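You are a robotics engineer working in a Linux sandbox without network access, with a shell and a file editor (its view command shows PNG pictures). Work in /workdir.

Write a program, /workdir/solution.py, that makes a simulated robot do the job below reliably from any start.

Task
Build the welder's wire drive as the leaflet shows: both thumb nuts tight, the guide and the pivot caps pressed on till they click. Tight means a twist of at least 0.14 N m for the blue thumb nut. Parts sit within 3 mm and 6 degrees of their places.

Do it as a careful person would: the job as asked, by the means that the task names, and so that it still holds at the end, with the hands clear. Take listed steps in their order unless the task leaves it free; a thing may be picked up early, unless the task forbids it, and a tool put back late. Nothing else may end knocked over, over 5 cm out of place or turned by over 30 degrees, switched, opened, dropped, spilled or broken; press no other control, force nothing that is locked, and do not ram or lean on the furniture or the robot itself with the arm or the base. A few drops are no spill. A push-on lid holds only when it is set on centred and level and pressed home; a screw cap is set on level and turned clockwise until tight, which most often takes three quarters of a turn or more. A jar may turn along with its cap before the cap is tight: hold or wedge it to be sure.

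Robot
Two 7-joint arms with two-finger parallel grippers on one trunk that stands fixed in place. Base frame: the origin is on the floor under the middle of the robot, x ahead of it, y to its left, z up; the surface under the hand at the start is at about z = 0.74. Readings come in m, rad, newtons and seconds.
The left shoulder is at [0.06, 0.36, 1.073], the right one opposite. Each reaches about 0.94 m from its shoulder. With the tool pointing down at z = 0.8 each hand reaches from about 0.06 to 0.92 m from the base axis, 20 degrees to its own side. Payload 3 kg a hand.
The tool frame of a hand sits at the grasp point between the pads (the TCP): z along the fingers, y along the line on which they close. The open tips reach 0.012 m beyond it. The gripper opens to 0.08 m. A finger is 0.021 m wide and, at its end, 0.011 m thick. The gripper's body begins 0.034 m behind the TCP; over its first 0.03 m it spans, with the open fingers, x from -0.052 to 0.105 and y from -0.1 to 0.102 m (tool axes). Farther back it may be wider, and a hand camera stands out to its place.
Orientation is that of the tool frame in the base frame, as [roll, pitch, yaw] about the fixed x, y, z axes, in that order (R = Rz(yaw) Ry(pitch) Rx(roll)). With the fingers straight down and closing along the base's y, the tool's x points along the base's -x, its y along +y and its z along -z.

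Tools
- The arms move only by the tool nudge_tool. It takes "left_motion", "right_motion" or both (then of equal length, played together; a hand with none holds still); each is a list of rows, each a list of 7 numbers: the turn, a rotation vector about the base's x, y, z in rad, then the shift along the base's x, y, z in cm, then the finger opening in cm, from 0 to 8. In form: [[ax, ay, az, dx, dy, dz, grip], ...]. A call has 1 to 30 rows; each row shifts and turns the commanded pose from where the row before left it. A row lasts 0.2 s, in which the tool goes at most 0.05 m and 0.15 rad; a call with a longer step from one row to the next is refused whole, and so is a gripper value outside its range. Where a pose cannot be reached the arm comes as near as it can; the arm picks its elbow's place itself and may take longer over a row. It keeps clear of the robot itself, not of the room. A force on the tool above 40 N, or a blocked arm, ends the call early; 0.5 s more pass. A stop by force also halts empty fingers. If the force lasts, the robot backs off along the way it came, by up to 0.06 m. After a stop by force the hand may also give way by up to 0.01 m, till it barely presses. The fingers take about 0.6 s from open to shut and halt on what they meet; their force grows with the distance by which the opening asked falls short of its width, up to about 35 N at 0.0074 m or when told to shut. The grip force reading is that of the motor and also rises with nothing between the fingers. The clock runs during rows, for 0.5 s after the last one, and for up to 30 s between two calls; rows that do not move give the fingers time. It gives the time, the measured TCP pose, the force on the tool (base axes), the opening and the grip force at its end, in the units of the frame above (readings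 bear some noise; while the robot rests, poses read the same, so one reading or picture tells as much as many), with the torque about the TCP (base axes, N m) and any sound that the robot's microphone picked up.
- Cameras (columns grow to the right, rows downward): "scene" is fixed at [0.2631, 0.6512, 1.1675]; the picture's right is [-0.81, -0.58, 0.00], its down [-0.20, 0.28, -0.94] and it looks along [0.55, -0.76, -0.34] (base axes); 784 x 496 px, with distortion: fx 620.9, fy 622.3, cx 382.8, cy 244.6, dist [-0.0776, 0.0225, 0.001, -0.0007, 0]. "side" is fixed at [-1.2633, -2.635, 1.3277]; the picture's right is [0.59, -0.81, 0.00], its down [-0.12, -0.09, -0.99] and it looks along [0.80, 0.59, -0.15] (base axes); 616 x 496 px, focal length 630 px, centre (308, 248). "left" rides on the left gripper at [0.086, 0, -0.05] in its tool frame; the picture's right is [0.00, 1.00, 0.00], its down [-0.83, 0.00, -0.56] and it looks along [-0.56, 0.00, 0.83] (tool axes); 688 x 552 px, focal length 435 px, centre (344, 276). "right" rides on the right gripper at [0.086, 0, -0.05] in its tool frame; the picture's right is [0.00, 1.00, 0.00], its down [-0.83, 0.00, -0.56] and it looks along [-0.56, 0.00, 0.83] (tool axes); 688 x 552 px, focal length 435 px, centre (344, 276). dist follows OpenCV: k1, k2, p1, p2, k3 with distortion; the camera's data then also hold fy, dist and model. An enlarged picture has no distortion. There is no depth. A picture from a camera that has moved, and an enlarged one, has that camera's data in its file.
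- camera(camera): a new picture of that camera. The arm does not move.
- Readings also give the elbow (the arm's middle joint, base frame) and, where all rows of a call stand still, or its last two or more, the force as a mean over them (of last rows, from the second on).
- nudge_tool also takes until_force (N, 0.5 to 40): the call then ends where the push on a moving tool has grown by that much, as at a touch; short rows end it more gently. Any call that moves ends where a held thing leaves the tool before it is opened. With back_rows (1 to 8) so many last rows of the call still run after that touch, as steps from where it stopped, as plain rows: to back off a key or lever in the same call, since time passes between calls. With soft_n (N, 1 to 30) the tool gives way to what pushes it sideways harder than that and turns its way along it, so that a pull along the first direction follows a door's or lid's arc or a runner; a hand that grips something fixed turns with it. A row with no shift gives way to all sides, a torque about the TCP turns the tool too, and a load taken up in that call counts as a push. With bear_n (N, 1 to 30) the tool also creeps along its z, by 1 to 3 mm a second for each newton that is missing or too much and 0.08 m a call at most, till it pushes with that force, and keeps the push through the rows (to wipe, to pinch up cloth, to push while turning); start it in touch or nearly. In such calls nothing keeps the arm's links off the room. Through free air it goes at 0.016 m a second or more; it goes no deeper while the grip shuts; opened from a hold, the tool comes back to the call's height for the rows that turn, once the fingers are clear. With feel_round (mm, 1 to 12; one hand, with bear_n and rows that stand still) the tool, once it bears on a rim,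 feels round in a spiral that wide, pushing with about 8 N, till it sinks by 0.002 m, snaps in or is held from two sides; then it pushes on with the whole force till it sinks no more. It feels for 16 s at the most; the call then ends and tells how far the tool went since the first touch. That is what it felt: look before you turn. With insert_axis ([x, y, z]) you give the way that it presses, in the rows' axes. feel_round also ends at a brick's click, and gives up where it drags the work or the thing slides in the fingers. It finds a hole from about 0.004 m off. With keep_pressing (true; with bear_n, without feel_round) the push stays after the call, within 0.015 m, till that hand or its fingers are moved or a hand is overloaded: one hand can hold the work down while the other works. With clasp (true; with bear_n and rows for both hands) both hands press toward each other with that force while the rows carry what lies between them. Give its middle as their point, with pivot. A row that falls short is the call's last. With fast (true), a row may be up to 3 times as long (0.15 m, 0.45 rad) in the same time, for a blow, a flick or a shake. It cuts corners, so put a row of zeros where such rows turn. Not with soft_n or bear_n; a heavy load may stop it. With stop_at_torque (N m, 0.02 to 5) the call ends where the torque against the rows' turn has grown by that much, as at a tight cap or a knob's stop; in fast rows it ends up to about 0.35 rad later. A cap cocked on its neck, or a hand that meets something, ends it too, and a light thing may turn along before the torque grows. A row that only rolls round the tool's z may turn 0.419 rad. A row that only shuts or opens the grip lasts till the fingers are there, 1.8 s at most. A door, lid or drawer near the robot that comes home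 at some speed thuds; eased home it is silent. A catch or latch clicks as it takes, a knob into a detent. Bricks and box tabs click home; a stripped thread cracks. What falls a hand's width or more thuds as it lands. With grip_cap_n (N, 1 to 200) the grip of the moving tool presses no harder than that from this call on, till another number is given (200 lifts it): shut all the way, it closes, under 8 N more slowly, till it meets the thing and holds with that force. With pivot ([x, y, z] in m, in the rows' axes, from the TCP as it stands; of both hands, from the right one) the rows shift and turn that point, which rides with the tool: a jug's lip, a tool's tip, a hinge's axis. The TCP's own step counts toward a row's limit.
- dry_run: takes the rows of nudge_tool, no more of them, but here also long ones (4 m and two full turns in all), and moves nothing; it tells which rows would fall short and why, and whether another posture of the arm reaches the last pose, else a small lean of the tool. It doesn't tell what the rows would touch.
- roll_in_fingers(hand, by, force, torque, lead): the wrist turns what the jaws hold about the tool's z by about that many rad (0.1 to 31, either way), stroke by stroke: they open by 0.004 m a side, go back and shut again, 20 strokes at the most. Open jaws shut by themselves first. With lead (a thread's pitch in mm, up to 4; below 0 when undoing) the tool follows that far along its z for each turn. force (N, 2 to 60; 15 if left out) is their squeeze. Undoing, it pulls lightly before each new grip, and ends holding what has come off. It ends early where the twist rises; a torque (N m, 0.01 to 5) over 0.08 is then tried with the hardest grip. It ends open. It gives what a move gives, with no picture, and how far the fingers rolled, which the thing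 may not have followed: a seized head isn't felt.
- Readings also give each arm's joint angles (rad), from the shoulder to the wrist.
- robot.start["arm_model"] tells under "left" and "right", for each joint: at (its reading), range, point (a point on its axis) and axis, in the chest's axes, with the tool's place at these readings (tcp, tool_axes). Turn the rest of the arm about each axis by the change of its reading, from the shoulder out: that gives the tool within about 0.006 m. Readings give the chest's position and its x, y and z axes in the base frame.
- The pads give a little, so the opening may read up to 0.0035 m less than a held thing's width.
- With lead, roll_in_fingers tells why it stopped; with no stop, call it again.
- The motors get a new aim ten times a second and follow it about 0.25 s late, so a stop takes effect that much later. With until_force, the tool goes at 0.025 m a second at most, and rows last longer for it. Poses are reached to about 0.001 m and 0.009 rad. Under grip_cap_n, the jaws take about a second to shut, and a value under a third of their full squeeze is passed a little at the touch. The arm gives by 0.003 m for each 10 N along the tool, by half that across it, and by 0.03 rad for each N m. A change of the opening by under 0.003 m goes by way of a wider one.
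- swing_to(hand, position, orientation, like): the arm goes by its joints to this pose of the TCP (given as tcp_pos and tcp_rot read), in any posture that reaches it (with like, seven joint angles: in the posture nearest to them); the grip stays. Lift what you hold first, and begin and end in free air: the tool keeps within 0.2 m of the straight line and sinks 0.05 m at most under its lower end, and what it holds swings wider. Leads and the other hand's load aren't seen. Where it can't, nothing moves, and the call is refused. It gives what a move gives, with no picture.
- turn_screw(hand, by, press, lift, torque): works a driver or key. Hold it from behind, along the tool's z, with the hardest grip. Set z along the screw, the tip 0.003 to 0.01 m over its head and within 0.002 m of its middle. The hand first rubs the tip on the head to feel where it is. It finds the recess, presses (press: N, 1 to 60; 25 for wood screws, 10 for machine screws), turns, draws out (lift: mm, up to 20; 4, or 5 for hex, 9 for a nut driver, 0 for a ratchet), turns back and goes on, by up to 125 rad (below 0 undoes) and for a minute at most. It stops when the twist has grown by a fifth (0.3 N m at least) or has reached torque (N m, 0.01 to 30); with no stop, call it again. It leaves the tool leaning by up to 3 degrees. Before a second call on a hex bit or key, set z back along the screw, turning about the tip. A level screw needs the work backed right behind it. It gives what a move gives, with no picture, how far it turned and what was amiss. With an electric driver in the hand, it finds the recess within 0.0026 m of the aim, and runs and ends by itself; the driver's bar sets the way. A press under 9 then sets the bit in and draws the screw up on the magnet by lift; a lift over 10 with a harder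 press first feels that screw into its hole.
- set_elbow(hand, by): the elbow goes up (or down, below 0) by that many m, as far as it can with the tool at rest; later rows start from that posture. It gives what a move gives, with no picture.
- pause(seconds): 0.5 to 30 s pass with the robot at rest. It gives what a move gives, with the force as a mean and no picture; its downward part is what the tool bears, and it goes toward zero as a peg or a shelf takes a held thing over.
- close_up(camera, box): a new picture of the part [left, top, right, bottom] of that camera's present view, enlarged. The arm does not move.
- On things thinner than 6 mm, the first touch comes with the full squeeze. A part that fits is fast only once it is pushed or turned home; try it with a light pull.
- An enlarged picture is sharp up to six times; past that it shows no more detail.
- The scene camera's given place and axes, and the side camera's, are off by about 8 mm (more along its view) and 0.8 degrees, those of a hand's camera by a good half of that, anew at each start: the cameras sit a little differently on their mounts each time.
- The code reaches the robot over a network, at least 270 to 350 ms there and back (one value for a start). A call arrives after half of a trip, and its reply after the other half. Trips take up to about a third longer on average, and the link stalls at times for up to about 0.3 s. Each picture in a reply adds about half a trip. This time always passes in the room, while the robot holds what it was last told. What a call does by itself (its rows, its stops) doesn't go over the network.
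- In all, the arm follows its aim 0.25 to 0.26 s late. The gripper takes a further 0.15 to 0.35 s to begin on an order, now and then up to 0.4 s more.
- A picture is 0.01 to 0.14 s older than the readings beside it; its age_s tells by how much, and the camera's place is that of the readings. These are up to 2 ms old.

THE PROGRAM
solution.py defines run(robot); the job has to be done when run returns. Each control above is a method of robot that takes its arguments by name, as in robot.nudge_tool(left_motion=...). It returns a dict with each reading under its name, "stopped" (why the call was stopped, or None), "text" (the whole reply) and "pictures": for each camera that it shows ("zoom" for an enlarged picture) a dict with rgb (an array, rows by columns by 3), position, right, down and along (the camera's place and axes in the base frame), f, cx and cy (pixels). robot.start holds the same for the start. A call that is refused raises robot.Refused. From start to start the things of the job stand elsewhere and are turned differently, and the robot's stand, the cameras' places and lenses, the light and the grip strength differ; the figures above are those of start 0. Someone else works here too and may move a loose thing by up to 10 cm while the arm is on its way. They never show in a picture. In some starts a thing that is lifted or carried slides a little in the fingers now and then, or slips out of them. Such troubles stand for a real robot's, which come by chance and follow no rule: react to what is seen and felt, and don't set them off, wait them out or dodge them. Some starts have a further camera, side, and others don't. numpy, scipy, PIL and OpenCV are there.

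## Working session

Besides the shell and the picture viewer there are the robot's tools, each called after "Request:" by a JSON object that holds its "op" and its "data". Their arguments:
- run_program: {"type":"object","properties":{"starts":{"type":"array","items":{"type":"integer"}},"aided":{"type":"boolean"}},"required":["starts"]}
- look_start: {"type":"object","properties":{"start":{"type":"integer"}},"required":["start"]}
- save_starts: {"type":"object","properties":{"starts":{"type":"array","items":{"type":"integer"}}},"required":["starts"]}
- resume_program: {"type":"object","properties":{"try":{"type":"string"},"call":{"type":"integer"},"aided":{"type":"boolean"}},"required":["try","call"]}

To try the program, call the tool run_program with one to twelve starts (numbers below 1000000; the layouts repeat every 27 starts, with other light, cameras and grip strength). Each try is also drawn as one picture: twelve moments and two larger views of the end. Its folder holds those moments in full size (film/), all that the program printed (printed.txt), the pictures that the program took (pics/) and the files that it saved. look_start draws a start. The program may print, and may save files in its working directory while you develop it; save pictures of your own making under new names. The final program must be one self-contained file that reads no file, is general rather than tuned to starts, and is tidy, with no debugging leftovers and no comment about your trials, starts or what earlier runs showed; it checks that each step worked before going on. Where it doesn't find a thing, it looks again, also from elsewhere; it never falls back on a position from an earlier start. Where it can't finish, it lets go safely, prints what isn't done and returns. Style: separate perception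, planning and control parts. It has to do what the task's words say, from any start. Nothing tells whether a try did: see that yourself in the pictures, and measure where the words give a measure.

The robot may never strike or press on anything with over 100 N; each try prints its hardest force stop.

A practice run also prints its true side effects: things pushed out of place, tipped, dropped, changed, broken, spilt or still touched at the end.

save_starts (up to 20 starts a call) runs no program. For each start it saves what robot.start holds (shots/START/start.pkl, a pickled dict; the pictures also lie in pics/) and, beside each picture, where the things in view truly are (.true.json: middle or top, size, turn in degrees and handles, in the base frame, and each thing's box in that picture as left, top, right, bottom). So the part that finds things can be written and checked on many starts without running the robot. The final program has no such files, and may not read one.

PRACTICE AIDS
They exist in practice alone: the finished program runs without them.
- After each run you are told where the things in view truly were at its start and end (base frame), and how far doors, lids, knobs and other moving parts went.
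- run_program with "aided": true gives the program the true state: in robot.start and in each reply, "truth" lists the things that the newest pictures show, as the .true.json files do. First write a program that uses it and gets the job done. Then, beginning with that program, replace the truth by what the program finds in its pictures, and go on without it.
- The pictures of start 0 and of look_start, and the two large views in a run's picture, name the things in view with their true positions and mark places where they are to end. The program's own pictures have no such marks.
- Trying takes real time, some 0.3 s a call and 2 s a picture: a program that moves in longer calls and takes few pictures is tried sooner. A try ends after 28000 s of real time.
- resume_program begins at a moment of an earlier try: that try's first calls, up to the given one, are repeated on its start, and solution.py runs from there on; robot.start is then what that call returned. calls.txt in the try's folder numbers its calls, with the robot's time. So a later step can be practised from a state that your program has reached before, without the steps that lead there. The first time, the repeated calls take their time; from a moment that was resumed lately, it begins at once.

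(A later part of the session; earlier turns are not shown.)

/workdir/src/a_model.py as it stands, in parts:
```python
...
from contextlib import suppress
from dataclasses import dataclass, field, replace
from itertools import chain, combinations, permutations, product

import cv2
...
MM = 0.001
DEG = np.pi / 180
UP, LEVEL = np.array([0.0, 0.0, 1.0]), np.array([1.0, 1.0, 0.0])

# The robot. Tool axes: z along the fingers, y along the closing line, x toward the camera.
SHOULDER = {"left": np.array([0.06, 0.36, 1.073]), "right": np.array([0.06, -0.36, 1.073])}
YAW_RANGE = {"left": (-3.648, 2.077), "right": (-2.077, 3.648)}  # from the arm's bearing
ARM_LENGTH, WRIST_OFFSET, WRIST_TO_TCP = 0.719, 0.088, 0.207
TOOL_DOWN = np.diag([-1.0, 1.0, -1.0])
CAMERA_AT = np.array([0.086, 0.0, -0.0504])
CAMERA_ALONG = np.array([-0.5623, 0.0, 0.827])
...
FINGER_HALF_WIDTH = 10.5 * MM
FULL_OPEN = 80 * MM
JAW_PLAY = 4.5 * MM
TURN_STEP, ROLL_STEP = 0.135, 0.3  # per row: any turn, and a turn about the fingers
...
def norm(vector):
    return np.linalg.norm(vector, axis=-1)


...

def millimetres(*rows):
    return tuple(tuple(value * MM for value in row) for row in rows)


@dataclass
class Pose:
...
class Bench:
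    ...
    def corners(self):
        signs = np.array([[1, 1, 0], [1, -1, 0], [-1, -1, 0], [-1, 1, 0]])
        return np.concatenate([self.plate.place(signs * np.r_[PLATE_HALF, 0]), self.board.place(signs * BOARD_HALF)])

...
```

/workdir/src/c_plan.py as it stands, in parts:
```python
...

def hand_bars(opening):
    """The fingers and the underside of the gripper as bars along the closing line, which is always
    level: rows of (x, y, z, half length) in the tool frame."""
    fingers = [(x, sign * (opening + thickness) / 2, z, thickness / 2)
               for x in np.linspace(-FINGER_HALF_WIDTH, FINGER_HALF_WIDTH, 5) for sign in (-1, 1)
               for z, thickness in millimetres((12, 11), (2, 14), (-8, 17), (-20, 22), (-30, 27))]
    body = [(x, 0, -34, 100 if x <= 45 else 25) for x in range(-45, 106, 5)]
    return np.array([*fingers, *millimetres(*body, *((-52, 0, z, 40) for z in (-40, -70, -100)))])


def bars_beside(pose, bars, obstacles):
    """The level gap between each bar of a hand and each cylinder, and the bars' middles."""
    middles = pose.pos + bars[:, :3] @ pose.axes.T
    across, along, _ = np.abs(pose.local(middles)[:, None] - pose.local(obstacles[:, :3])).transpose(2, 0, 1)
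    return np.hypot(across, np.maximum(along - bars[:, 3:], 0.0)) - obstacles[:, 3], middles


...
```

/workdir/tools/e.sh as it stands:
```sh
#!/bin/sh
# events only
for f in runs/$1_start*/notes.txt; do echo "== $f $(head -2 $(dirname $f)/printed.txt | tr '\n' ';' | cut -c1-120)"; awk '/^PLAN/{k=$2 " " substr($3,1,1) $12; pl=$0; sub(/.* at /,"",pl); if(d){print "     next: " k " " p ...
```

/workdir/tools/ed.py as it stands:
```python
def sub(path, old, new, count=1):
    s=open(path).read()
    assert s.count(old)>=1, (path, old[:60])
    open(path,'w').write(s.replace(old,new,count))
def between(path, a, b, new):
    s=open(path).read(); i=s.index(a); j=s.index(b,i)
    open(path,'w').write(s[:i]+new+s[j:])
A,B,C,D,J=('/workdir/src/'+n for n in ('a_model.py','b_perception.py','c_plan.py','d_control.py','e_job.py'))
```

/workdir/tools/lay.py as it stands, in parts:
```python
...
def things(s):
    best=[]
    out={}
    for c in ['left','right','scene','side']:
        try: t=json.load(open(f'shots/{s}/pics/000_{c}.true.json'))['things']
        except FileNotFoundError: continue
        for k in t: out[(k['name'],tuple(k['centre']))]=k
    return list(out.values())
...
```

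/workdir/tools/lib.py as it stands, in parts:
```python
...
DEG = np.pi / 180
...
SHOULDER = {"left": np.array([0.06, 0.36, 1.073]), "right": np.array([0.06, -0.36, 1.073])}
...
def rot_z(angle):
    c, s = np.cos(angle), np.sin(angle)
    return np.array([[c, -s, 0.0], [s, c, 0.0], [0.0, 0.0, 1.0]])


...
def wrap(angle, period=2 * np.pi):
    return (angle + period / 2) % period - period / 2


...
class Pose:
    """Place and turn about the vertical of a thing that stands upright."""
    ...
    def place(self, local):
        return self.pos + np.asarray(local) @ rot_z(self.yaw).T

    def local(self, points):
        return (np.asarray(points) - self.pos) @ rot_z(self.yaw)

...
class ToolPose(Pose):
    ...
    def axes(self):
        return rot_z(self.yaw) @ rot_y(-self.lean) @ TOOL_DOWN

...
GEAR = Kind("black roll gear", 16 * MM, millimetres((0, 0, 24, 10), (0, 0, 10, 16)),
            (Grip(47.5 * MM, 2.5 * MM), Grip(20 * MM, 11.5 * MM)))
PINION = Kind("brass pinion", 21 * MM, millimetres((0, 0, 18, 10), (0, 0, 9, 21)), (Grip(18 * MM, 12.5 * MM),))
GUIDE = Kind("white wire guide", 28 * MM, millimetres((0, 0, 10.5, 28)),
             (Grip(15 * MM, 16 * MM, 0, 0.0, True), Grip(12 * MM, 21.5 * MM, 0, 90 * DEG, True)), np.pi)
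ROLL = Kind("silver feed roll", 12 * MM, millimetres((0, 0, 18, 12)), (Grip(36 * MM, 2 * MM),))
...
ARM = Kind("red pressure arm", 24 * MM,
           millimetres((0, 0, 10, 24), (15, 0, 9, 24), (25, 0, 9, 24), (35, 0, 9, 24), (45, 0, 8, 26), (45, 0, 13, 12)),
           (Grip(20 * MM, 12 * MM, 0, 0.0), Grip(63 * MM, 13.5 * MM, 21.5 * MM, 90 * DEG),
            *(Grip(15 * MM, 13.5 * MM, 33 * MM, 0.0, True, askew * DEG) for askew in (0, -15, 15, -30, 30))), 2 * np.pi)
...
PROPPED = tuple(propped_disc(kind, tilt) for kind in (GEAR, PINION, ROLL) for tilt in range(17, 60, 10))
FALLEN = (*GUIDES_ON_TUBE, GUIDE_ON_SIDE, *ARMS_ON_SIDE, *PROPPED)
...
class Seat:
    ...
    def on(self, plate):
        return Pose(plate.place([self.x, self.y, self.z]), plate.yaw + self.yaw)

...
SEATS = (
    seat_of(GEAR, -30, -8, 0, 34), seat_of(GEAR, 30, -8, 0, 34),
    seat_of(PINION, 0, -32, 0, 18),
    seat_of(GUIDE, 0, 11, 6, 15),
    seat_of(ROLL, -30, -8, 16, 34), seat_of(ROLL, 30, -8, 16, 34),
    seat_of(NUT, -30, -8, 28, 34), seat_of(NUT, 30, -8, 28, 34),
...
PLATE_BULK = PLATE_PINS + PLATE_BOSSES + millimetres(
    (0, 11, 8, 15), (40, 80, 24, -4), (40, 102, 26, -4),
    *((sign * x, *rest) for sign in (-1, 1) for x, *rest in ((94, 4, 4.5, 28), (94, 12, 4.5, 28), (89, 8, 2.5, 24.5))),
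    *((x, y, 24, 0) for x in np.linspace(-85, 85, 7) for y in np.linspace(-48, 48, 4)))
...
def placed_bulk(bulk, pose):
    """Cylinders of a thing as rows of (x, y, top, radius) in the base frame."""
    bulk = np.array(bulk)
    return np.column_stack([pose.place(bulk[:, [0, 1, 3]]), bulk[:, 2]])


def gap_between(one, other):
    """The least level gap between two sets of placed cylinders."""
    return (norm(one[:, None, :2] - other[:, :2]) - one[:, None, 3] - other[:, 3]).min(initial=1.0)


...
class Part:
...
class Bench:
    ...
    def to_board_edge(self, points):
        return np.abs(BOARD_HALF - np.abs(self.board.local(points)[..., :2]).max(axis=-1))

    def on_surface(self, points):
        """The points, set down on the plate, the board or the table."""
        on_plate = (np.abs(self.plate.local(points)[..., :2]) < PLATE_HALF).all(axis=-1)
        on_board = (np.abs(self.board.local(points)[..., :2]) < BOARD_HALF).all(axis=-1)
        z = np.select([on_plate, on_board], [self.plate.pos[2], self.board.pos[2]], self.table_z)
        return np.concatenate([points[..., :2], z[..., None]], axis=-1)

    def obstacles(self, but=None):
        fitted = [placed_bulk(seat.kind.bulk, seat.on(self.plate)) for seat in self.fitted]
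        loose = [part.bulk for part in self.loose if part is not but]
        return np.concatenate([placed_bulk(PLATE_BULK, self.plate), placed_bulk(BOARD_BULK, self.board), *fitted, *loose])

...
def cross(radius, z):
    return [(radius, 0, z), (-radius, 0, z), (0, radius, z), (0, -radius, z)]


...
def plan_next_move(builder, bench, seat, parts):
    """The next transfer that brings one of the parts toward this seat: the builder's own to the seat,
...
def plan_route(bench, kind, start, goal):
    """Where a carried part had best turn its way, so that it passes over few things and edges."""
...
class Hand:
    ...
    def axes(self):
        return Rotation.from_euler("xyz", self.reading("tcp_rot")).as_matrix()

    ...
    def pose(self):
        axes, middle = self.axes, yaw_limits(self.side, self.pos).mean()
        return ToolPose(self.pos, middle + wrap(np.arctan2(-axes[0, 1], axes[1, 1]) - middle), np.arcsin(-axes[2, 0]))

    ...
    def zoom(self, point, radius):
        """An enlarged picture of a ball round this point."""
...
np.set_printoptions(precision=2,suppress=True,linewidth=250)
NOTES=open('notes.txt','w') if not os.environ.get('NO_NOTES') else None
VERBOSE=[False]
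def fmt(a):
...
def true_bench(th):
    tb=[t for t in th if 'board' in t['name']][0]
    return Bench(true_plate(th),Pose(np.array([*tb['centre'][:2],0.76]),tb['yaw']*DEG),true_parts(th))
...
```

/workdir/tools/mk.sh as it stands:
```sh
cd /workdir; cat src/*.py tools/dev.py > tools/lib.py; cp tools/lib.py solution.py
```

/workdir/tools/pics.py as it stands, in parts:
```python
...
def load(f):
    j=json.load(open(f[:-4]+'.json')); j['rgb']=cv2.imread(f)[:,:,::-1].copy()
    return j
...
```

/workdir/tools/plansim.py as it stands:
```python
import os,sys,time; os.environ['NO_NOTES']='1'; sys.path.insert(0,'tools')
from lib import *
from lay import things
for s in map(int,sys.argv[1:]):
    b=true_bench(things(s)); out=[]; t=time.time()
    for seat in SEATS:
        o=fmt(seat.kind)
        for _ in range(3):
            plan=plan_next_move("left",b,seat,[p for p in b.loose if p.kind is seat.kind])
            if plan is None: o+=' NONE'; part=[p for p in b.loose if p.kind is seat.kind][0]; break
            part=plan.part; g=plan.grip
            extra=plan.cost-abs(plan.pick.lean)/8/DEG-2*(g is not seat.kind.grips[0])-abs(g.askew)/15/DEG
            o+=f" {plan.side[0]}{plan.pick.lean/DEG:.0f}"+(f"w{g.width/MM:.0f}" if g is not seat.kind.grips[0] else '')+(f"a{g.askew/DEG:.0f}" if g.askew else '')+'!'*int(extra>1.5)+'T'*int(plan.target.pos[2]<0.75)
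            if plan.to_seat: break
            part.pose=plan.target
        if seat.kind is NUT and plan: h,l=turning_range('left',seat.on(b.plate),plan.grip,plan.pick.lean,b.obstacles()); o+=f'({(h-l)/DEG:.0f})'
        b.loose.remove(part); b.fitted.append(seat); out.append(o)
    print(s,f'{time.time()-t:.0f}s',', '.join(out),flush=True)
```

View /workdir/runs/023_start244/film.png

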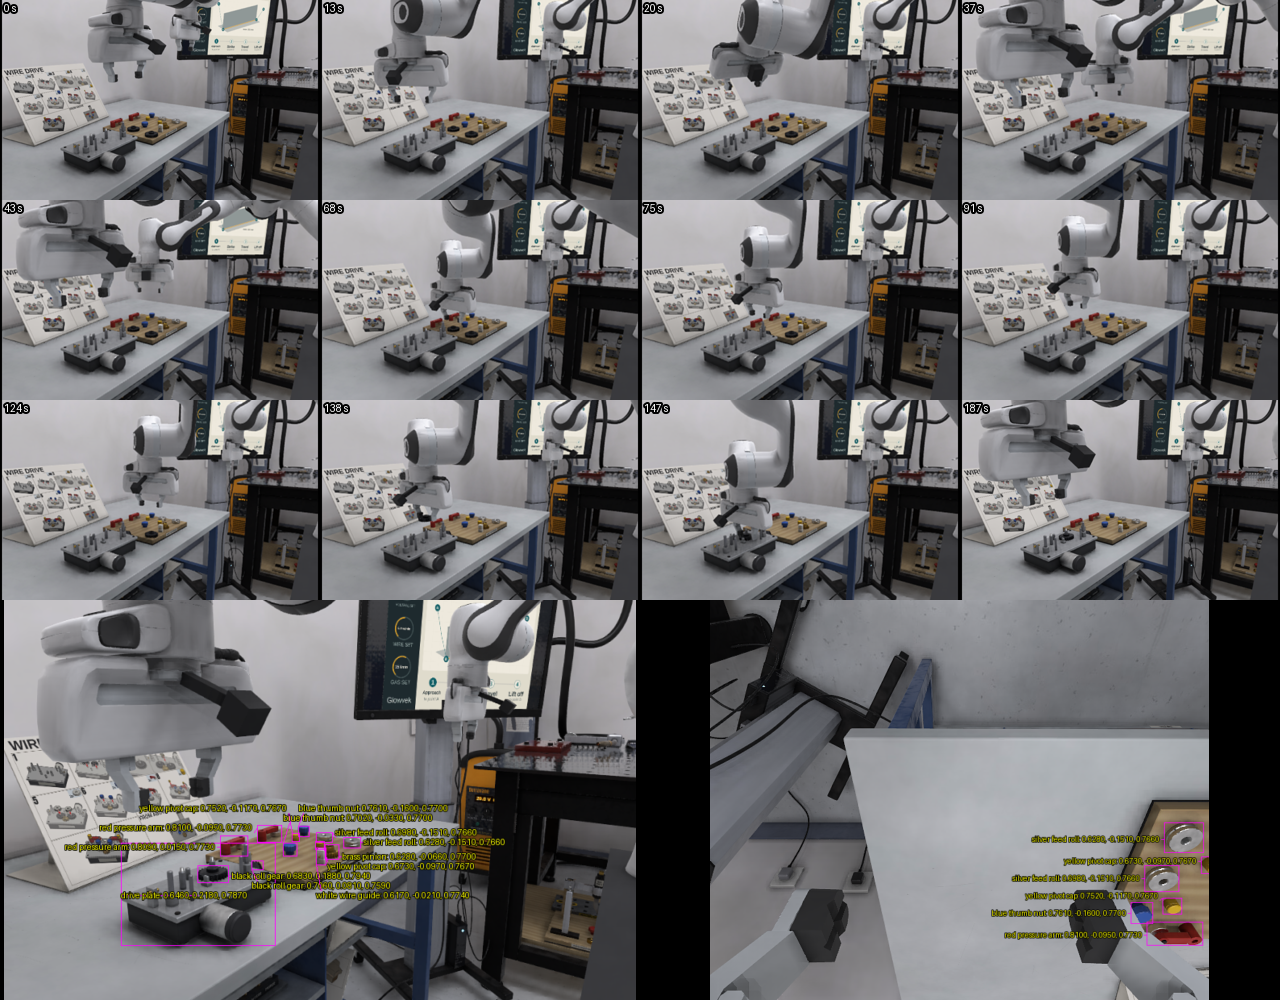

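```bash
cd /workdir; cat > solution.py <<'E'
import numpy as np, pickle
from scipy.spatial.transform import Rotation as R
def run(robot):
    c=robot.start['pictures']['scene']; p=np.array(c['position']); r,d,a=[np.array(c[k]) for k in('right','down','along')]
    out=[]
    for k,x in enumerate((r, np.cross(d,r))):
        x=x/np.linalg.norm(x); z=d-x*(x@d); z/=np.linalg.norm(z); A=np.column_stack([x,np.cross(z,x),z])
        pos=p+0.62*a+0.04*z
        try:
            rep=robot.swing_to(hand='left',position=list(map(float,pos)),orientation=list(map(float,R.from_matrix(A).as_euler('xyz'))))
        except Exception as e: print(e); continue
        pic=robot.close_up(camera='scene',box=[240,140,540,330])
        print(rep['left_tcp_pos'],rep['left_tcp_rot'])
        out.append((pic['pictures']['zoom'],pic['left_tcp_pos'],pic['left_tcp_rot']))
    pickle.dump(out,open('hand.pkl','wb'))
E
```

```text
(no output)
```

Request:
{"op": "run_program", "data": {"starts": [0]}}

```text
start 0: the program crashed; ended at 3 s after 2 calls; force stops 0; side effects: none; picture: runs/024_start0/film.png
truly, at the start (base frame, m): drive plate middle [0.759, 0.191, 0.787], turned 15.0 degrees; brass pinion middle [0.714, -0.11, 0.77], turned 173.0 degrees; black roll gear middle [0.768, -0.007, 0.768], turned 96.0 degrees; silver feed roll middle [0.69, -0.179, 0.766], turned -110.0 degrees; red pressure arm middle [0.906, -0.103, 0.773], turned 160.0 degrees; black roll gear middle [0.848, -0.035, 0.768], turned 145.0 degrees; silver feed roll middle [0.756, -0.202, 0.766], turned -110.0 degrees; red pressure arm middle [0.88, -0.187, 0.773], turned -110.0 degrees; blue thumb nut middle [0.753, -0.072, 0.77], turned -114.0 degrees; yellow pivot cap middle [0.791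, -0.17, 0.767], turned 147.0 degrees; blue thumb nut middle [0.83, -0.138, 0.77], turned -110.0 degrees; yellow pivot cap middle [0.839, -0.235, 0.767], turned -74.0 degrees; white wire guide middle [0.803, -0.088, 0.774], turned 19.0 degrees; drive parts board middle [0.805, -0.124, 0.75], turned -110.0 degrees
truly, at the end (base frame, m): drive plate middle [0.759, 0.191, 0.787], turned 15.0 degrees; brass pinion middle [0.714, -0.11, 0.77], turned 173.0 degrees; black roll gear middle [0.768, -0.007, 0.768], turned 96.0 degrees; silver feed roll middle [0.69, -0.179, 0.766], turned -110.0 degrees; red pressure arm middle [0.906, -0.103, 0.773], turned 160.0 degrees; black roll gear middle [0.848, -0.035, 0.768], turned 145.0 degrees; silver feed roll middle [0.756, -0.202, 0.766], turned -110.0 degrees; red pressure arm middle [0.88, -0.187, 0.773], turned -110.0 degrees; blue thumb nut middle [0.753, -0.072, 0.77], turned -114.0 degrees; yellow pivot cap middle [0.791, -0.17, 0.767], turned 147.0 degrees; blue thumb nut middle [0.83, -0.138, 0.77], turned -110.0 degrees; yellow pivot cap middle [0.839, -0.235, 0.767], turned -74.0 degrees; white wire guide middle [0.803, -0.088, 0.774], turned 19.0 degrees; drive parts board middle [0.805, -0.124, 0.75], turned -110.0 degrees; brown mailer front wall middle [0.863, -0.01, 0.616], turned to 0.0 degrees (shut 90.0, open 0.0)
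truly, parts that move: brown mailer front wall turns from 90 (shut) to 0 (open) degrees: 0 at the start, 0 to 0 on the way, 0 at the end
[0.5952, 0.1901, 0.9167] [2.793, 0.002, -2.517]
Traceback (most recent call last):
  File "solution.py", line 14, in run
    out.append((pic['pictures']['zoom'],pic['left_tcp_pos'],pic['left_tcp_rot']))
                                        ~~~^^^^^^^^^^^^^^^^
KeyError: 'left_tcp_pos'
```

```bash
cd /workdir; sh tools/mk.sh; ls runs/024_start0/pics; cat runs/024_start0/pics/*zoom.json; python3 - <<'E'
import cv2,json,glob,numpy as np
from scipy.spatial.transform import Rotation as R
f=glob.glob('runs/024_start0/pics/*zoom.png')[0]; j=json.load(open(f[:-3]+'json')); im=cv2.imread(f)
k=1.6; im=cv2.resize(im,None,fx=k,fy=k,interpolation=cv2.INTER_CUBIC)
A=R.from_euler('xyz',[2.793,0.002,-2.517]).as_matrix(); p=np.array([0.5952,0.1901,0.9167])
Ax=np.column_stack([j['right'],j['down'],j['along']])
def pr(q):
    c=(p+A@np.array(q)/1000-j['position'])@Ax; return tuple(np.int32(k*(np.array([j['cx'],j['cy']])+j['f']*c[:2]/c[2])))
for x in range(-60,121,10):
    for z in range(-104,17,10): cv2.circle(im,pr((x,0,z)),2,(0,0,255) if x==0 or z==-34 else (0,200,0),-1)
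cv2.imwrite('v/a.png',im); print(im.shape)
E
```

```text
000_left.json
000_left.png
000_right.json
000_right.png
000_scene.json
000_scene.png
000_side.json
000_side.png
002_zoom.json
002_zoom.png
{"position": [0.2631, 0.6512, 1.1675], "right": [-0.8113, -0.5846, 0.0], "down": [-0.2016, 0.2798, -0.9387], "along": [0.5487, -0.7616, -0.3448], "f": 1611.4, "cx": 372.6, "cy": 275.8, "age_s": 0.047}(802, 1254, 3)
```

View /workdir/v/a.png

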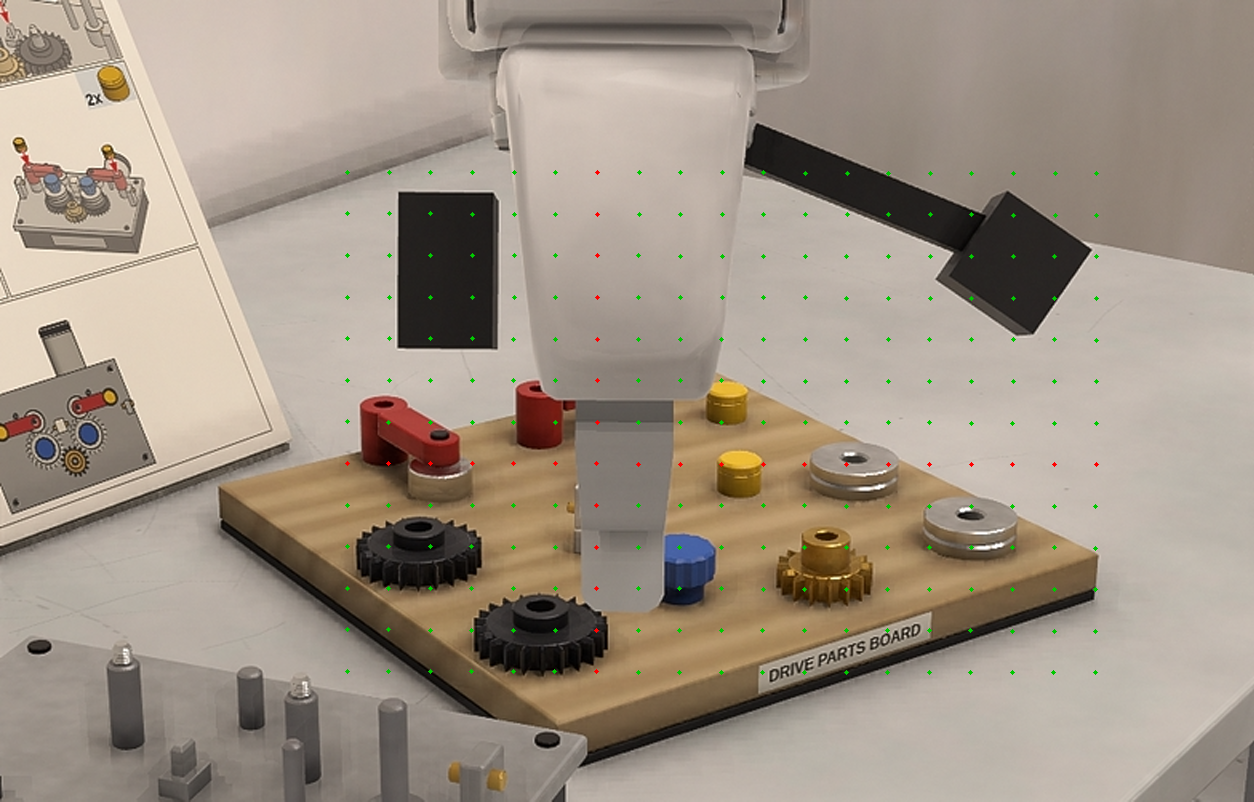

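```bash
cd /workdir; python3 - <<'E'
import sys; sys.path.insert(0,'tools')
from ed import *
between(C,'def hand_bars(opening):','def bars_beside(','''@cache
def hand_bars(opening):
    """The fingers and the gripper's body as bars along the closing line, which is always level:
    rows of (x, y, z, half length) in the tool frame."""
    fingers = [(x, sign * (opening + thickness) / 2, z, thickness / 2) for z, thickness in FINGER_PROFILE
               for x in np.linspace(-FINGER_HALF_WIDTH, FINGER_HALF_WIDTH, 5) for sign in (-1, 1)]
    body = [(x, 0, z, half) for half, corners in BODY_PROFILES for start, end in zip(corners, corners[1:])
            for x, z in np.linspace(start, end, int(norm(np.subtract(end, start)) / (7 * MM)) + 2)]
    return np.array(fingers + body)


''')
sub(A,'from dataclasses import dataclass, field, replace\n','from dataclasses import dataclass, field, replace\nfrom functools import cache\n')
sub(A,'''

def millimetres(*rows):
    return tuple(tuple(value * MM for value in row) for row in rows)
''','')
sub(A,'''UP, LEVEL = np.array([0.0, 0.0, 1.0]), np.array([1.0, 1.0, 0.0])

''','''UP, LEVEL = np.array([0.0, 0.0, 1.0]), np.array([1.0, 1.0, 0.0])


def millimetres(*rows):
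    return tuple(tuple(value * MM for value in row) for row in rows)


''')
sub(A,'''FULL_OPEN = 80 * MM
''','''FINGER_PROFILE = millimetres((12, 11), (2, 14), (-8, 17), (-20, 22), (-30, 27))  # (z, thickness)
BODY_PROFILES = (  # half the width along y, and corners (x, z): housing, box behind it, camera, wrist
    (102 * MM, millimetres((-33, -105), (-20, -34), (20, -34), (33, -105))),
    (16 * MM, millimetres((-55, -87), (-55, -46), (-20, -46))),
    (16 * MM, millimetres((30, -90), (74, -65), (98, -48), (114, -72))),
    (45 * MM, millimetres((-46, -140), (-46, -100), (-30, -100))))
FULL_OPEN = 80 * MM
''')
E
sh tools/mk.sh;  python3 tools/plansim.py 0 1 2 3 4 5 6 7 8 9 10 11 12 13 > /tmp/ps_b0.txt & python3 tools/plansim.py 14 15 16 17 18 19 20 21 22 23 24 25 26 > /tmp/ps_b1.txt; wait; cat /tmp/ps_b0.txt /tmp/ps_b1.txt | sed 's/gear/G/g;s/pinion/P/;s/guide/W/;s/roll/R/g;s/nut/N/g;s/(295)//g;s/cap/C/g;s/arm/A/g'; cat tools/lay.py
```

```text
0 3s G l4, G r-20T l0, P l4, W r0 l0, R r0 l0, R r0 l0, N r0 l0, N r-4 l0, A r-20w63T l0, A r-36w15a15T l0, C r0 l0, C r0 l0
1 1s G l0, G l0, P l0, W l0, R l0, R r0 l0, N l0, N r0 l0, A r8! l0, A l12w63 l0, C l0, C r0 l0
2 1s G l0, G r0 l0, P l0, W r0 l0, R r0 l0, R r0 l0, N r0 l0, N r0 l0, A r0 l0, A r12! l0, C l0, C r0 l0
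3 2s G l0, G l0, P l0, W l0, R l4, R r0 l0, N l0, N r0 l0, A r8w63 l0, A r-28w63 l0, C r0 l0, C r4 l0
4 2s G l0, G l0, P l0, W r12 l0, R l0, R r0 l0, N l0, N l0, A r4w15 l0, A l-32w63 l0, C l4, C r0 l0
5 2s G l0, G l4, P l0, W r-24 l0, R l0, R l4, N l0, N l4, A r0 l0, A r-40w63 l0, C l0, C r0 l0
6 1s G l0, G l8, P l4, W r0 l0, R r0 l0, R r0 l0, N r0 l0, N r0 l0, A r0 l8, A r8! l0, C r0 l4, C r0 l0
7 1s G l0, G l8, P l0, W l8, R r0 l0, R r0 l0, N r0 l0, N r0 l0, A r0 l0, A r12w63 l0, C r0 l0, C r0 l0
8 1s G l0, G l4, P l0, W r12 l0, R l-4, R r0 l0, N l4, N r0 l0, A l8, A r8! l0, C r0 l0, C r0 l0
9 1s G l0, G l0, P l0, W l0, R l0, R l0, N l0, N l4, A r0! l0, A l0! l0, C l0, C r0 l0
10 2s G l0, G l0, P l0, W l8, R r0 l0, R r0 l0, N r0 l0, N r-4 l0, A l-16w63 l0, A r-20w63! l0, C l0, C r-20! l0
11 1s G l0, G l0, P l0, W l0, R l0, R l0, N l0, N r0 l0, A r4! l0, A l12w63 l0, C l4, C r0 l0
12 2s G l0, G l0, P l0, W l0, R l0, R l0, N l0, N r0 l0, A r0 l0, A l-16w63! l0, C l8, C l12
13 1s G l0, G l4, P r0 l0, W l4, R r0 l0, R r0 l0, N r0 l0, N r0 l0, A r-4 l0, A r12w63 l0, C r0 l0, C r-16! l0
14 1s G l0, G l0, P l0, W r0 l0, R l0, R l0, N l0, N l0, A r0 l0, A l-32w63 l0, C l0, C l4
15 1s G l0, G l8, P l0, W r0 l0, R r0 l0, R r0 l0, N r0 l0, N r0 l0, A r0! l0, A r4! l0, C r0 l0, C r0 l0
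16 2s G l0, G l0, P l8, W l0, R l0, R r0 l0, N l4(230), N r0 l0, A r12w63 l0, A l-20w63 l0, C r0 l0, C r0 l0
17 1s G l0, G l0, P l0, W r0 l0, R l0, R r0 l0, N l4, N r0 l0, A r-20 l0, A r8w63 l8, C r0 l0, C r0 l4
18 2s G l0, G l0, P l0, W l8, R r0 l0, R r0 l0, N r0 l0, N r0 l0, A r8! l0, A r8w63 l0, C l0, C r0 l0
19 2s G l0, G l0, P l0, W l0, R l0, R l0, N l0, N l0, A r0! l0, A l-16w63! l0, C l0, C r0 l0
20 2s G l0, G l12, P l0, W r8 l0, R r0 l0, R r0 l0, N r0 l0, N r0 l0, A r12 l0, A r-20w63! l8, C r0 l0, C r0 l4
21 1s G l0, G l0, P l0, W r0 l0, R r0 l0, R r0 l0, N l0, N r0 l0, A l0, A r-16w63 l0, C l0, C r8 l0
22 3s G l0, G l0, P l0, W l0, R l0, R r0 l0, N l4, N r0 l0, A r12w63 l0!, A r-28w63 l-36w63!, C r0 l0, C r0 l8
23 2s G l0, G l0, P l0, W r0 l0, R l0, R l0, N l0, N l0, A r8! l0, A l-16w63! l0, C l0, C l12
24 1s G l0, G l0, P l0, W l0, R l0, R r0 l0, N l0, N r0 l0, A l4!, A r8! l0, C r0 l0, C r0 l0
25 2s G l0, G l0, P l0, W r0 l0, R r0 l0, R r0 l0, N r0 l0, N r0 l0, A r12w63 l0, A r-32w63 l0, C l12, C r0 l0
26 2s G l0, G l8, P l4, W r4 l0, R l0, R r0 l8, N l4, N r0 l8!(105), A r8 l0, A r-32w63 l-16!, C l0, C r0 l12
import json,numpy as np
def things(s):
    best=[]
    out={}
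    for c in ['left','right','scene','side']:
        try: t=json.load(open(f'shots/{s}/pics/000_{c}.true.json'))['things']
        except FileNotFoundError: continue
        for k in t: out[(k['name'],tuple(k['centre']))]=k
    return list(out.values())
if __name__=='__main__':
  SL=np.array([0.06,0.36]); SR=np.array([0.06,-0.36])
  for s in range(27):
    th=things(s); p=[t for t in th if t['name']=='drive plate'][0]; a=np.radians(p['yaw']); R=np.array([[np.cos(a),-np.sin(a)],[np.sin(a),np.cos(a)]])
    c=np.array(p['centre'][:2])-R@[0,0.028]
    d=lambda q,S=SL:int(1000*np.linalg.norm(c+R@(np.array(q)/1000)-S))
    parts=[t for t in th if t['name'] not in('drive plate','drive parts board','drive leaflet')]
    dl=np.array([np.linalg.norm(t['centre'][:2]-SL) for t in parts]); dr=np.array([np.linalg.norm(t['centre'][:2]-SR) for t in parts])
    far=[(t['name'].split()[-1],int(1000*m)) for t,m in zip(parts,np.minimum(dl,dr)) if m>0.785]
    lf=[(t['centre'][:2],t['yaw']) for t in th if 'leaflet' in t['name']]
    print(s,'studs',d([30,-8]),d([-30,-8]),'mot',d([0,-32]),'tang',d([0,11]),'piv',d([75,24.5]),d([-75,24.5]),'Rctr',d([0,0],SR),'nL<.785',(dl<0.785).sum(),'far',far,lf)
```

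```bash
cd /workdir; cat > tools/dropsim.py <<'E'
import os,sys,time; os.environ['NO_NOTES']='1'; sys.path.insert(0,'tools')
from lib import *
from lay import things
from collections import Counter
import pickle
rng=np.random.default_rng(int(sys.argv[1])); tot=Counter(); bad=Counter(); cases=[]
t0=time.time()
for it in range(int(sys.argv[2])):
    s=int(rng.integers(27)); b=true_bench(things(s)); n=int(rng.integers(12))
    for seat in SEATS[:n+1]:
        part=min([p for p in b.loose if p.kind is seat.kind],key=lambda p:norm(p.pose.pos-SHOULDER['left'])); b.loose.remove(part); b.fitted.append(seat)
    b.fitted.pop(); kind=seat.kind
    start=part.pose.pos; goal=seat.on(b.plate).pos; via=plan_route(b,kind,start,goal)
    for _ in range(200):
        u=rng.random()*2; p=start+u*(via-start) if u<1 else via+(u-1)*(goal-via)
        p=b.on_surface(p+rng.normal(0,15*MM,3)); yaw=rng.uniform(-3.14,3.14); k=kind
        where={40:'table',60:'board',86:'plate'}[int(round(p[2]*1000))-700]
        if where=='board' and rng.random()<0.8: continue
        edge=b.to_board_edge(p)
        if where=='table' and kind in(GEAR,ROLL,PINION) and edge<kind.radius:
            q=b.board.local(p); ax=np.abs(q[:2]).argmax(); yaw=b.board.yaw+ax*np.pi/2+(q[ax]<0)*np.pi
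            ks=[f for f in PROPPED if f.standing is kind]
            def miss(f):
                tilt=np.arccos(f.fall.axes[2,2]); return abs(20*MM/np.tan(tilt)-kind.radius*np.cos(tilt)-f.fall.foot[0]-edge)
            k=min(ks,key=miss); where='propped'
            if miss(k)>5*MM: continue
            obs=np.concatenate([placed_bulk(PLATE_BULK,b.plate)])
        else:
            if kind in(GUIDE,ARM) and where=='table' and rng.random()<0.6:
                ks=[f for f in FALLEN if f.standing is kind]; k=ks[rng.integers(len(ks))]; where='table-fallen'
            obs=b.obstacles(); obs=obs[obs[:,2]>p[2]+MM]
        new=Part(k,Pose(p-rot_z(yaw)@k.middle*(where!='propped'),yaw))
        if gap_between(new.bulk,obs)>0: break
    else: continue
    b.loose.append(new)
    plan=plan_next_move('left',b,seat,[new])
    key=(where,fmt(kind)); tot[key]+=1
    if plan is None: bad[key]+=1; cases.append((s,n,FALLEN.index(k) if k.fall else -1,new.pose.pos,new.pose.yaw,where,gap_between(new.bulk,obs)))
print(time.time()-t0)
for w in sorted({k[0] for k in tot}): print(w,' '.join(f'{k[1]} {bad[k]}/{tot[k]}' for k in sorted(tot) if k[0]==w))
pickle.dump(cases,open(f'/tmp/cases{sys.argv[1]}.pkl','wb'))
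E
python3 tools/dropsim.py 1 250 > /tmp/d1.txt & python3 tools/dropsim.py 2 250; wait; cat /tmp/d1.txt
```

```text
65.9740514755249
board arm 0/14 cap 0/7 gear 0/4 guide 0/1 nut 0/13 pinion 0/2 roll 0/22
plate arm 0/2 cap 3/9 gear 0/5 guide 0/5 nut 0/6 pinion 0/4 roll 1/4
propped gear 0/14 roll 0/6
table arm 0/11 cap 2/25 gear 0/14 guide 1/6 nut 2/21 pinion 0/8 roll 1/24
table-fallen arm 9/13 guide 1/10
97.2135865688324
board arm 1/13 cap 0/5 gear 0/5 guide 0/6 nut 0/7 pinion 0/3 roll 0/16
plate arm 0/2 cap 1/11 gear 0/9 guide 0/5 nut 0/9 pinion 0/1 roll 0/4
propped gear 1/15 pinion 2/4 roll 1/2
table arm 3/7 cap 5/26 gear 0/29 guide 0/4 nut 1/17 pinion 0/10 roll 3/21
table-fallen arm 11/16 guide 0/3
```

```bash
cd /workdir; for r in 014 015 016 020 021; do sh tools/e.sh $r; done | grep -A1 "DROP\|^==" | grep -v "^--" | awk '/^==/{h=$2" "$3" "$4" "$5" "$6; next} /DROP/{print h; print; getline; print; h=""}' | grep -v '^$' | sed 's/runs\///; s/\/notes.txt//' | cut -c1-130
```

```text
015_start142 Stopped: no hand can
 DROP roll l4 [ 604. -229. 775.] to [777. 197. 802.] stop p[ 637.1 -140.6 882.7] line 269
 next: roll r0 [ 686. -233. 774.] to [ 648. -130. 760.]
015_start143    
 DROP arm l0 [ 632. -132. 785.] to [711. 119. 803.] stop p[ 637.1 -112.6 883.5] line 619
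 next: arm l0 [ 615. -134. 785.] to [711. 119. 803.]
015_start145    
 DROP guide l8 [ 733. -100. 789.] to [764. 329. 792.] stop p[760. 262. 882.3] line 237
 next: guide l0 [755. 166. 768.] to [764. 329. 792.]
 DROP roll r0 [ 687. -160. 774.] to [673. -97. 760.] stop p[671.1 -96.5 810.7] line 338
 next: roll l0 [671. -96. 774.] to [730. 331. 802.]
 DROP cap r-20 [ 872. -127. 778.] to [671. -96. 760.] stop p[ 835.2 -121.3 882.5] line 724
 next: cap r-16 [ 869. -129. 777.] to [671. -96. 760.]
015_start147 Stopped: the left hand
 DROP roll l0 [ 670. -132. 774.] to [689. 248. 802.] stop p[ 668.4 -130.2 875.5] line 289
 next: roll l0 [ 668. -130. 774.] to [689. 248. 802.]
 DROP arm l0 [ 609. -101. 784.] to [743. 255. 802.] stop p[637.2 -25.5 881.9] line 585
 next: arm N PLAN arm None
015_start149    
 DROP arm l0 [651. -61. 785.] to [717. 377. 803.] stop p[665.9 22.5 883.3] line 655
 next: arm l0 [657. -55. 785.] to [717. 377. 803.]
015_start151    
 DROP arm l0 [702. -53. 783.] to [815. 362. 801.] stop p[719.1 22.1 880.4] line 618
 next: arm l0 [702. -48. 783.] to [815. 362. 801.]
016_start143    
 DROP arm l0 [ 632. -134. 785.] to [710. 119. 803.] stop p[673.4 9.8 820.3] line 611
 next: arm l0 [650. -59. 785.] to [710. 119. 803.]
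016_start145    
 DROP pinion l0 [665. -95. 784.] to [744. 367. 786.] stop p[662.6 94. 794.5] line 205
 next: pinion l0 [663. 3. 784.] to [744. 367. 786.]
 DROP roll r0 [ 804. -148. 774.] to [673. -97. 760.] stop p[ 743.3 -120.9 788.3] line 356
 next: roll r0 [ 792. -142. 774.] to [672. -98. 760.]
 DROP roll l0 [672. -98. 774.] to [730. 331. 802.] stop p[666.1 23.7 784.9] line 393
 next: roll l0 [672. -58. 774.] to [730. 331. 802.]
016_start151    
 DROP pinion l0 [664. -84. 784.] to [851. 273. 785.] stop p[731.7 77.8 793.7] line 233
 next: pinion l0 [687. 11. 784.] to [851. 273. 785.]
020_start212    
 DROP pinion l0 [627. -29. 785.] to [663. 335. 786.] stop p[709.9 57.6 793.3] line 227
 next: pinion l0 [653. -1. 785.] to [663. 335. 786.] 
021_start253 Stopped: the black roll
 DROP gear l0 [654. 9. 775.] to [779. 361. 786.] stop p[699. 134.1 786.7] line 172
 next: gear l0 [731. 27. 775.] to [779. 361. 786.] 
```

```bash
cd /workdir; cat > tools/cases.py <<'E'
import os,sys,time; os.environ['NO_NOTES']='1'; sys.path.insert(0,'tools')
from lib import *
from lay import things
import pickle
def cases():
    for f in ('/tmp/cases1.pkl','/tmp/cases2.pkl'):
        for s,n,ki,pos,yaw,where,gap in pickle.load(open(f,'rb')):
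            b=true_bench(things(s))
            for seat in SEATS[:n+1]:
                part=min([p for p in b.loose if p.kind is seat.kind],key=lambda p:norm(p.pose.pos-SHOULDER['left'])); b.loose.remove(part); b.fitted.append(seat)
            b.fitted.pop(); new=Part(FALLEN[ki] if ki>=0 else seat.kind,Pose(pos,yaw)); b.loose.append(new)
            yield s,b,seat,new,where,gap
if __name__=='__main__':
    for s,b,seat,new,where,gap in sorted(cases(),key=lambda c:(c[4],fmt(c[3].kind))):
        m=new.pose.place(new.kind.middle)
        print(s,where,fmt(new.kind),'plate',np.round(b.plate.local(m)[:2]/MM),'yaw',round(wrap(new.pose.yaw-b.plate.yaw)/DEG),'board edge',round(b.to_board_edge(m)/MM),'gap',round(gap/MM,1),'reach',[round(norm((m-S)[:2]),2) for S in SHOULDER.values()], 'OK' if len(sys.argv)>1 and plan_next_move('left',b,seat,[new]) else '')
E
python3 tools/cases.py
```

```text
0 board arm plate [  55. -349.] yaw 105 board edge 15 gap 16.1 reach [np.float64(1.0), np.float64(0.87)] 
24 plate cap plate [100.  25.] yaw 54 board edge 186 gap 0.3 reach [np.float64(0.59), np.float64(0.82)] 
22 plate cap plate [-76.  -3.] yaw -31 board edge 255 gap 5.8 reach [np.float64(0.74), np.float64(0.99)] 
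26 plate cap plate [ 65. -37.] yaw -101 board edge 186 gap 12.3 reach [np.float64(0.86), np.float64(1.0)] 
3 plate cap plate [-63. -14.] yaw -176 board edge 224 gap 0.8 reach [np.float64(0.55), np.float64(0.83)] 
18 plate roll plate [-19.  35.] yaw 54 board edge 134 gap 2.0 reach [np.float64(0.73), np.float64(0.84)] 
0 propped gearF10 plate [  17. -166.] yaw 55 board edge 6 gap 70.3 reach [np.float64(0.84), np.float64(0.85)] 
25 propped pinionF16 plate [ -64. -141.] yaw 55 board edge 6 gap 51.7 reach [np.float64(0.81), np.float64(0.85)] 
6 propped pinionF16 plate [161. 184.] yaw -109 board edge 3 gap 102.0 reach [np.float64(0.77), np.float64(0.72)] 
0 propped rollF19 plate [  -3. -139.] yaw 55 board edge 17 gap 49.0 reach [np.float64(0.81), np.float64(0.84)] 
16 table arm plate [-144.  -15.] yaw 30 board edge 74 gap 6.0 reach [np.float64(0.81), np.float64(0.92)] 
0 table arm plate [  96. -144.] yaw 179 board edge 69 gap 42.9 reach [np.float64(0.89), np.float64(0.93)] 
25 table arm plate [ -31. -150.] yaw -41 board edge 17 gap 0.9 reach [np.float64(0.83), np.float64(0.88)] 
2 table cap plate [172. -24.] yaw -68 board edge 144 gap 54.1 reach [np.float64(0.85), np.float64(0.91)] 
6 table cap plate [121.  41.] yaw -101 board edge 151 gap 3.6 reach [np.float64(0.67), np.float64(0.77)] 
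26 table cap plate [  21. -105.] yaw -1 board edge 106 gap 24.3 reach [np.float64(0.86), np.float64(0.95)] 
6 table cap plate [-33.  86.] yaw -106 board edge 159 gap 5.0 reach [np.float64(0.81), np.float64(0.92)] 
13 table cap plate [  1. -82.] yaw 147 board edge 110 gap 1.2 reach [np.float64(0.8), np.float64(0.9)] 
25 table cap plate [ -35. -142.] yaw 172 board edge 22 gap 11.5 reach [np.float64(0.82), np.float64(0.88)] 
25 table cap plate [   9. -109.] yaw 3 board edge 74 gap 28.8 reach [np.float64(0.82), np.float64(0.92)] 
18 table guide plate [-15.  87.] yaw 86 board edge 84 gap 6.4 reach [np.float64(0.74), np.float64(0.8)] 
26 table nut plate [-27. -98.] yaw -127 board edge 81 gap 12.8 reach [np.float64(0.82), np.float64(0.9)] 
22 table nut plate [162. -30.] yaw 28 board edge 17 gap 2.7 reach [np.float64(0.81), np.float64(0.87)] 
0 table nut plate [ 44. -87.] yaw 50 board edge 86 gap 4.1 reach [np.float64(0.82), np.float64(0.89)] 
26 table roll plate [ -26. -104.] yaw 19 board edge 77 gap 13.8 reach [np.float64(0.83), np.float64(0.9)] 
26 table roll plate [ -37. -122.] yaw -63 board edge 57 gap 32.0 reach [np.float64(0.83), np.float64(0.89)] 
0 table roll plate [  34. -124.] yaw 157 board edge 51 gap 31.6 reach [np.float64(0.83), np.float64(0.88)] 
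0 table roll plate [ 47. -95.] yaw -148 board edge 81 gap 6.4 reach [np.float64(0.82), np.float64(0.89)] 
18 table-fallen armF3 plate [-20. 111.] yaw -97 board edge 59 gap 0.3 reach [np.float64(0.75), np.float64(0.79)] 
26 table-fallen armF3 plate [ -26. -127.] yaw 154 board edge 59 gap 22.7 reach [np.float64(0.84), np.float64(0.9)] 
15 table-fallen armF3 plate [ -37. -137.] yaw 143 board edge 172 gap 35.6 reach [np.float64(0.63), np.float64(0.77)] 
24 table-fallen armF3 plate [203. 134.] yaw -41 board edge 39 gap 3.3 reach [np.float64(0.69), np.float64(0.77)] 
7 table-fallen armF3 plate [-215. -115.] yaw -168 board edge 19 gap 1.4 reach [np.float64(0.82), np.float64(0.8)] 
6 table-fallen armF4 plate [ 11. 191.] yaw -97 board edge 45 gap 28.6 reach [np.float64(0.86), np.float64(0.87)] 
17 table-fallen armF4 plate [ -29. -125.] yaw 48 board edge 76 gap 25.0 reach [np.float64(0.77), np.float64(0.86)] 
2 table-fallen armF4 plate [156. -29.] yaw 135 board edge 144 gap 16.9 reach [np.float64(0.83), np.float64(0.89)] 
25 table-fallen armF4 plate [ -24. -111.] yaw -128 board edge 53 gap 11.8 reach [np.float64(0.8), np.float64(0.89)] 
16 table-fallen armF4 plate [-136.    5.] yaw 48 board edge 87 gap 0.7 reach [np.float64(0.78), np.float64(0.91)] 
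17 table-fallen armF4 plate [ -41. -103.] yaw 89 board edge 92 gap 16.1 reach [np.float64(0.75), np.float64(0.86)] 
7 table-fallen armF5 plate [-194.  -10.] yaw 76 board edge 60 gap 25.5 reach [np.float64(0.72), np.float64(0.76)] 
3 table-fallen armF5 plate [211.  31.] yaw -72 board edge 39 gap 11.2 reach [np.float64(0.81), np.float64(0.89)] 
6 table-fallen armF5 plate [-25. 126.] yaw 64 board edge 118 gap 8.8 reach [np.float64(0.84), np.float64(0.91)] 
21 table-fallen armF5 plate [  26. -158.] yaw -62 board edge 19 gap 0.8 reach [np.float64(0.74), np.float64(0.83)] 
23 table-fallen armF5 plate [ 17. 147.] yaw -39 board edge 53 gap 6.2 reach [np.float64(0.62), np.float64(0.78)] 
16 table-fallen armF5 plate [-150.  -15.] yaw -30 board edge 69 gap 17.0 reach [np.float64(0.81), np.float64(0.92)] 
13 table-fallen armF6 plate [-144.  -67.] yaw 154 board edge 35 gap 1.0 reach [np.float64(0.75), np.float64(0.76)] 
19 table-fallen armF6 plate [ -21. -304.] yaw -172 board edge 50 gap 20.6 reach [np.float64(0.8), np.float64(0.92)] 
5 table-fallen armF6 plate [187. 140.] yaw -39 board edge 37 gap 16.4 reach [np.float64(0.82), np.float64(0.87)] 
26 table-fallen guideF0 plate [ -21. -104.] yaw -144 board edge 81 gap 20.3 reach [np.float64(0.83), np.float64(0.91)] 
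```

```bash
cd /workdir; sh tools/mk.sh; tail -3 solution.py | cut -c1-100
```

```text
def _developed(self,picture):
    NPIC[0]+=1; note('pic',NPIC[0],self.side); return _dev(self,picture)
Hand.developed=_developed
```

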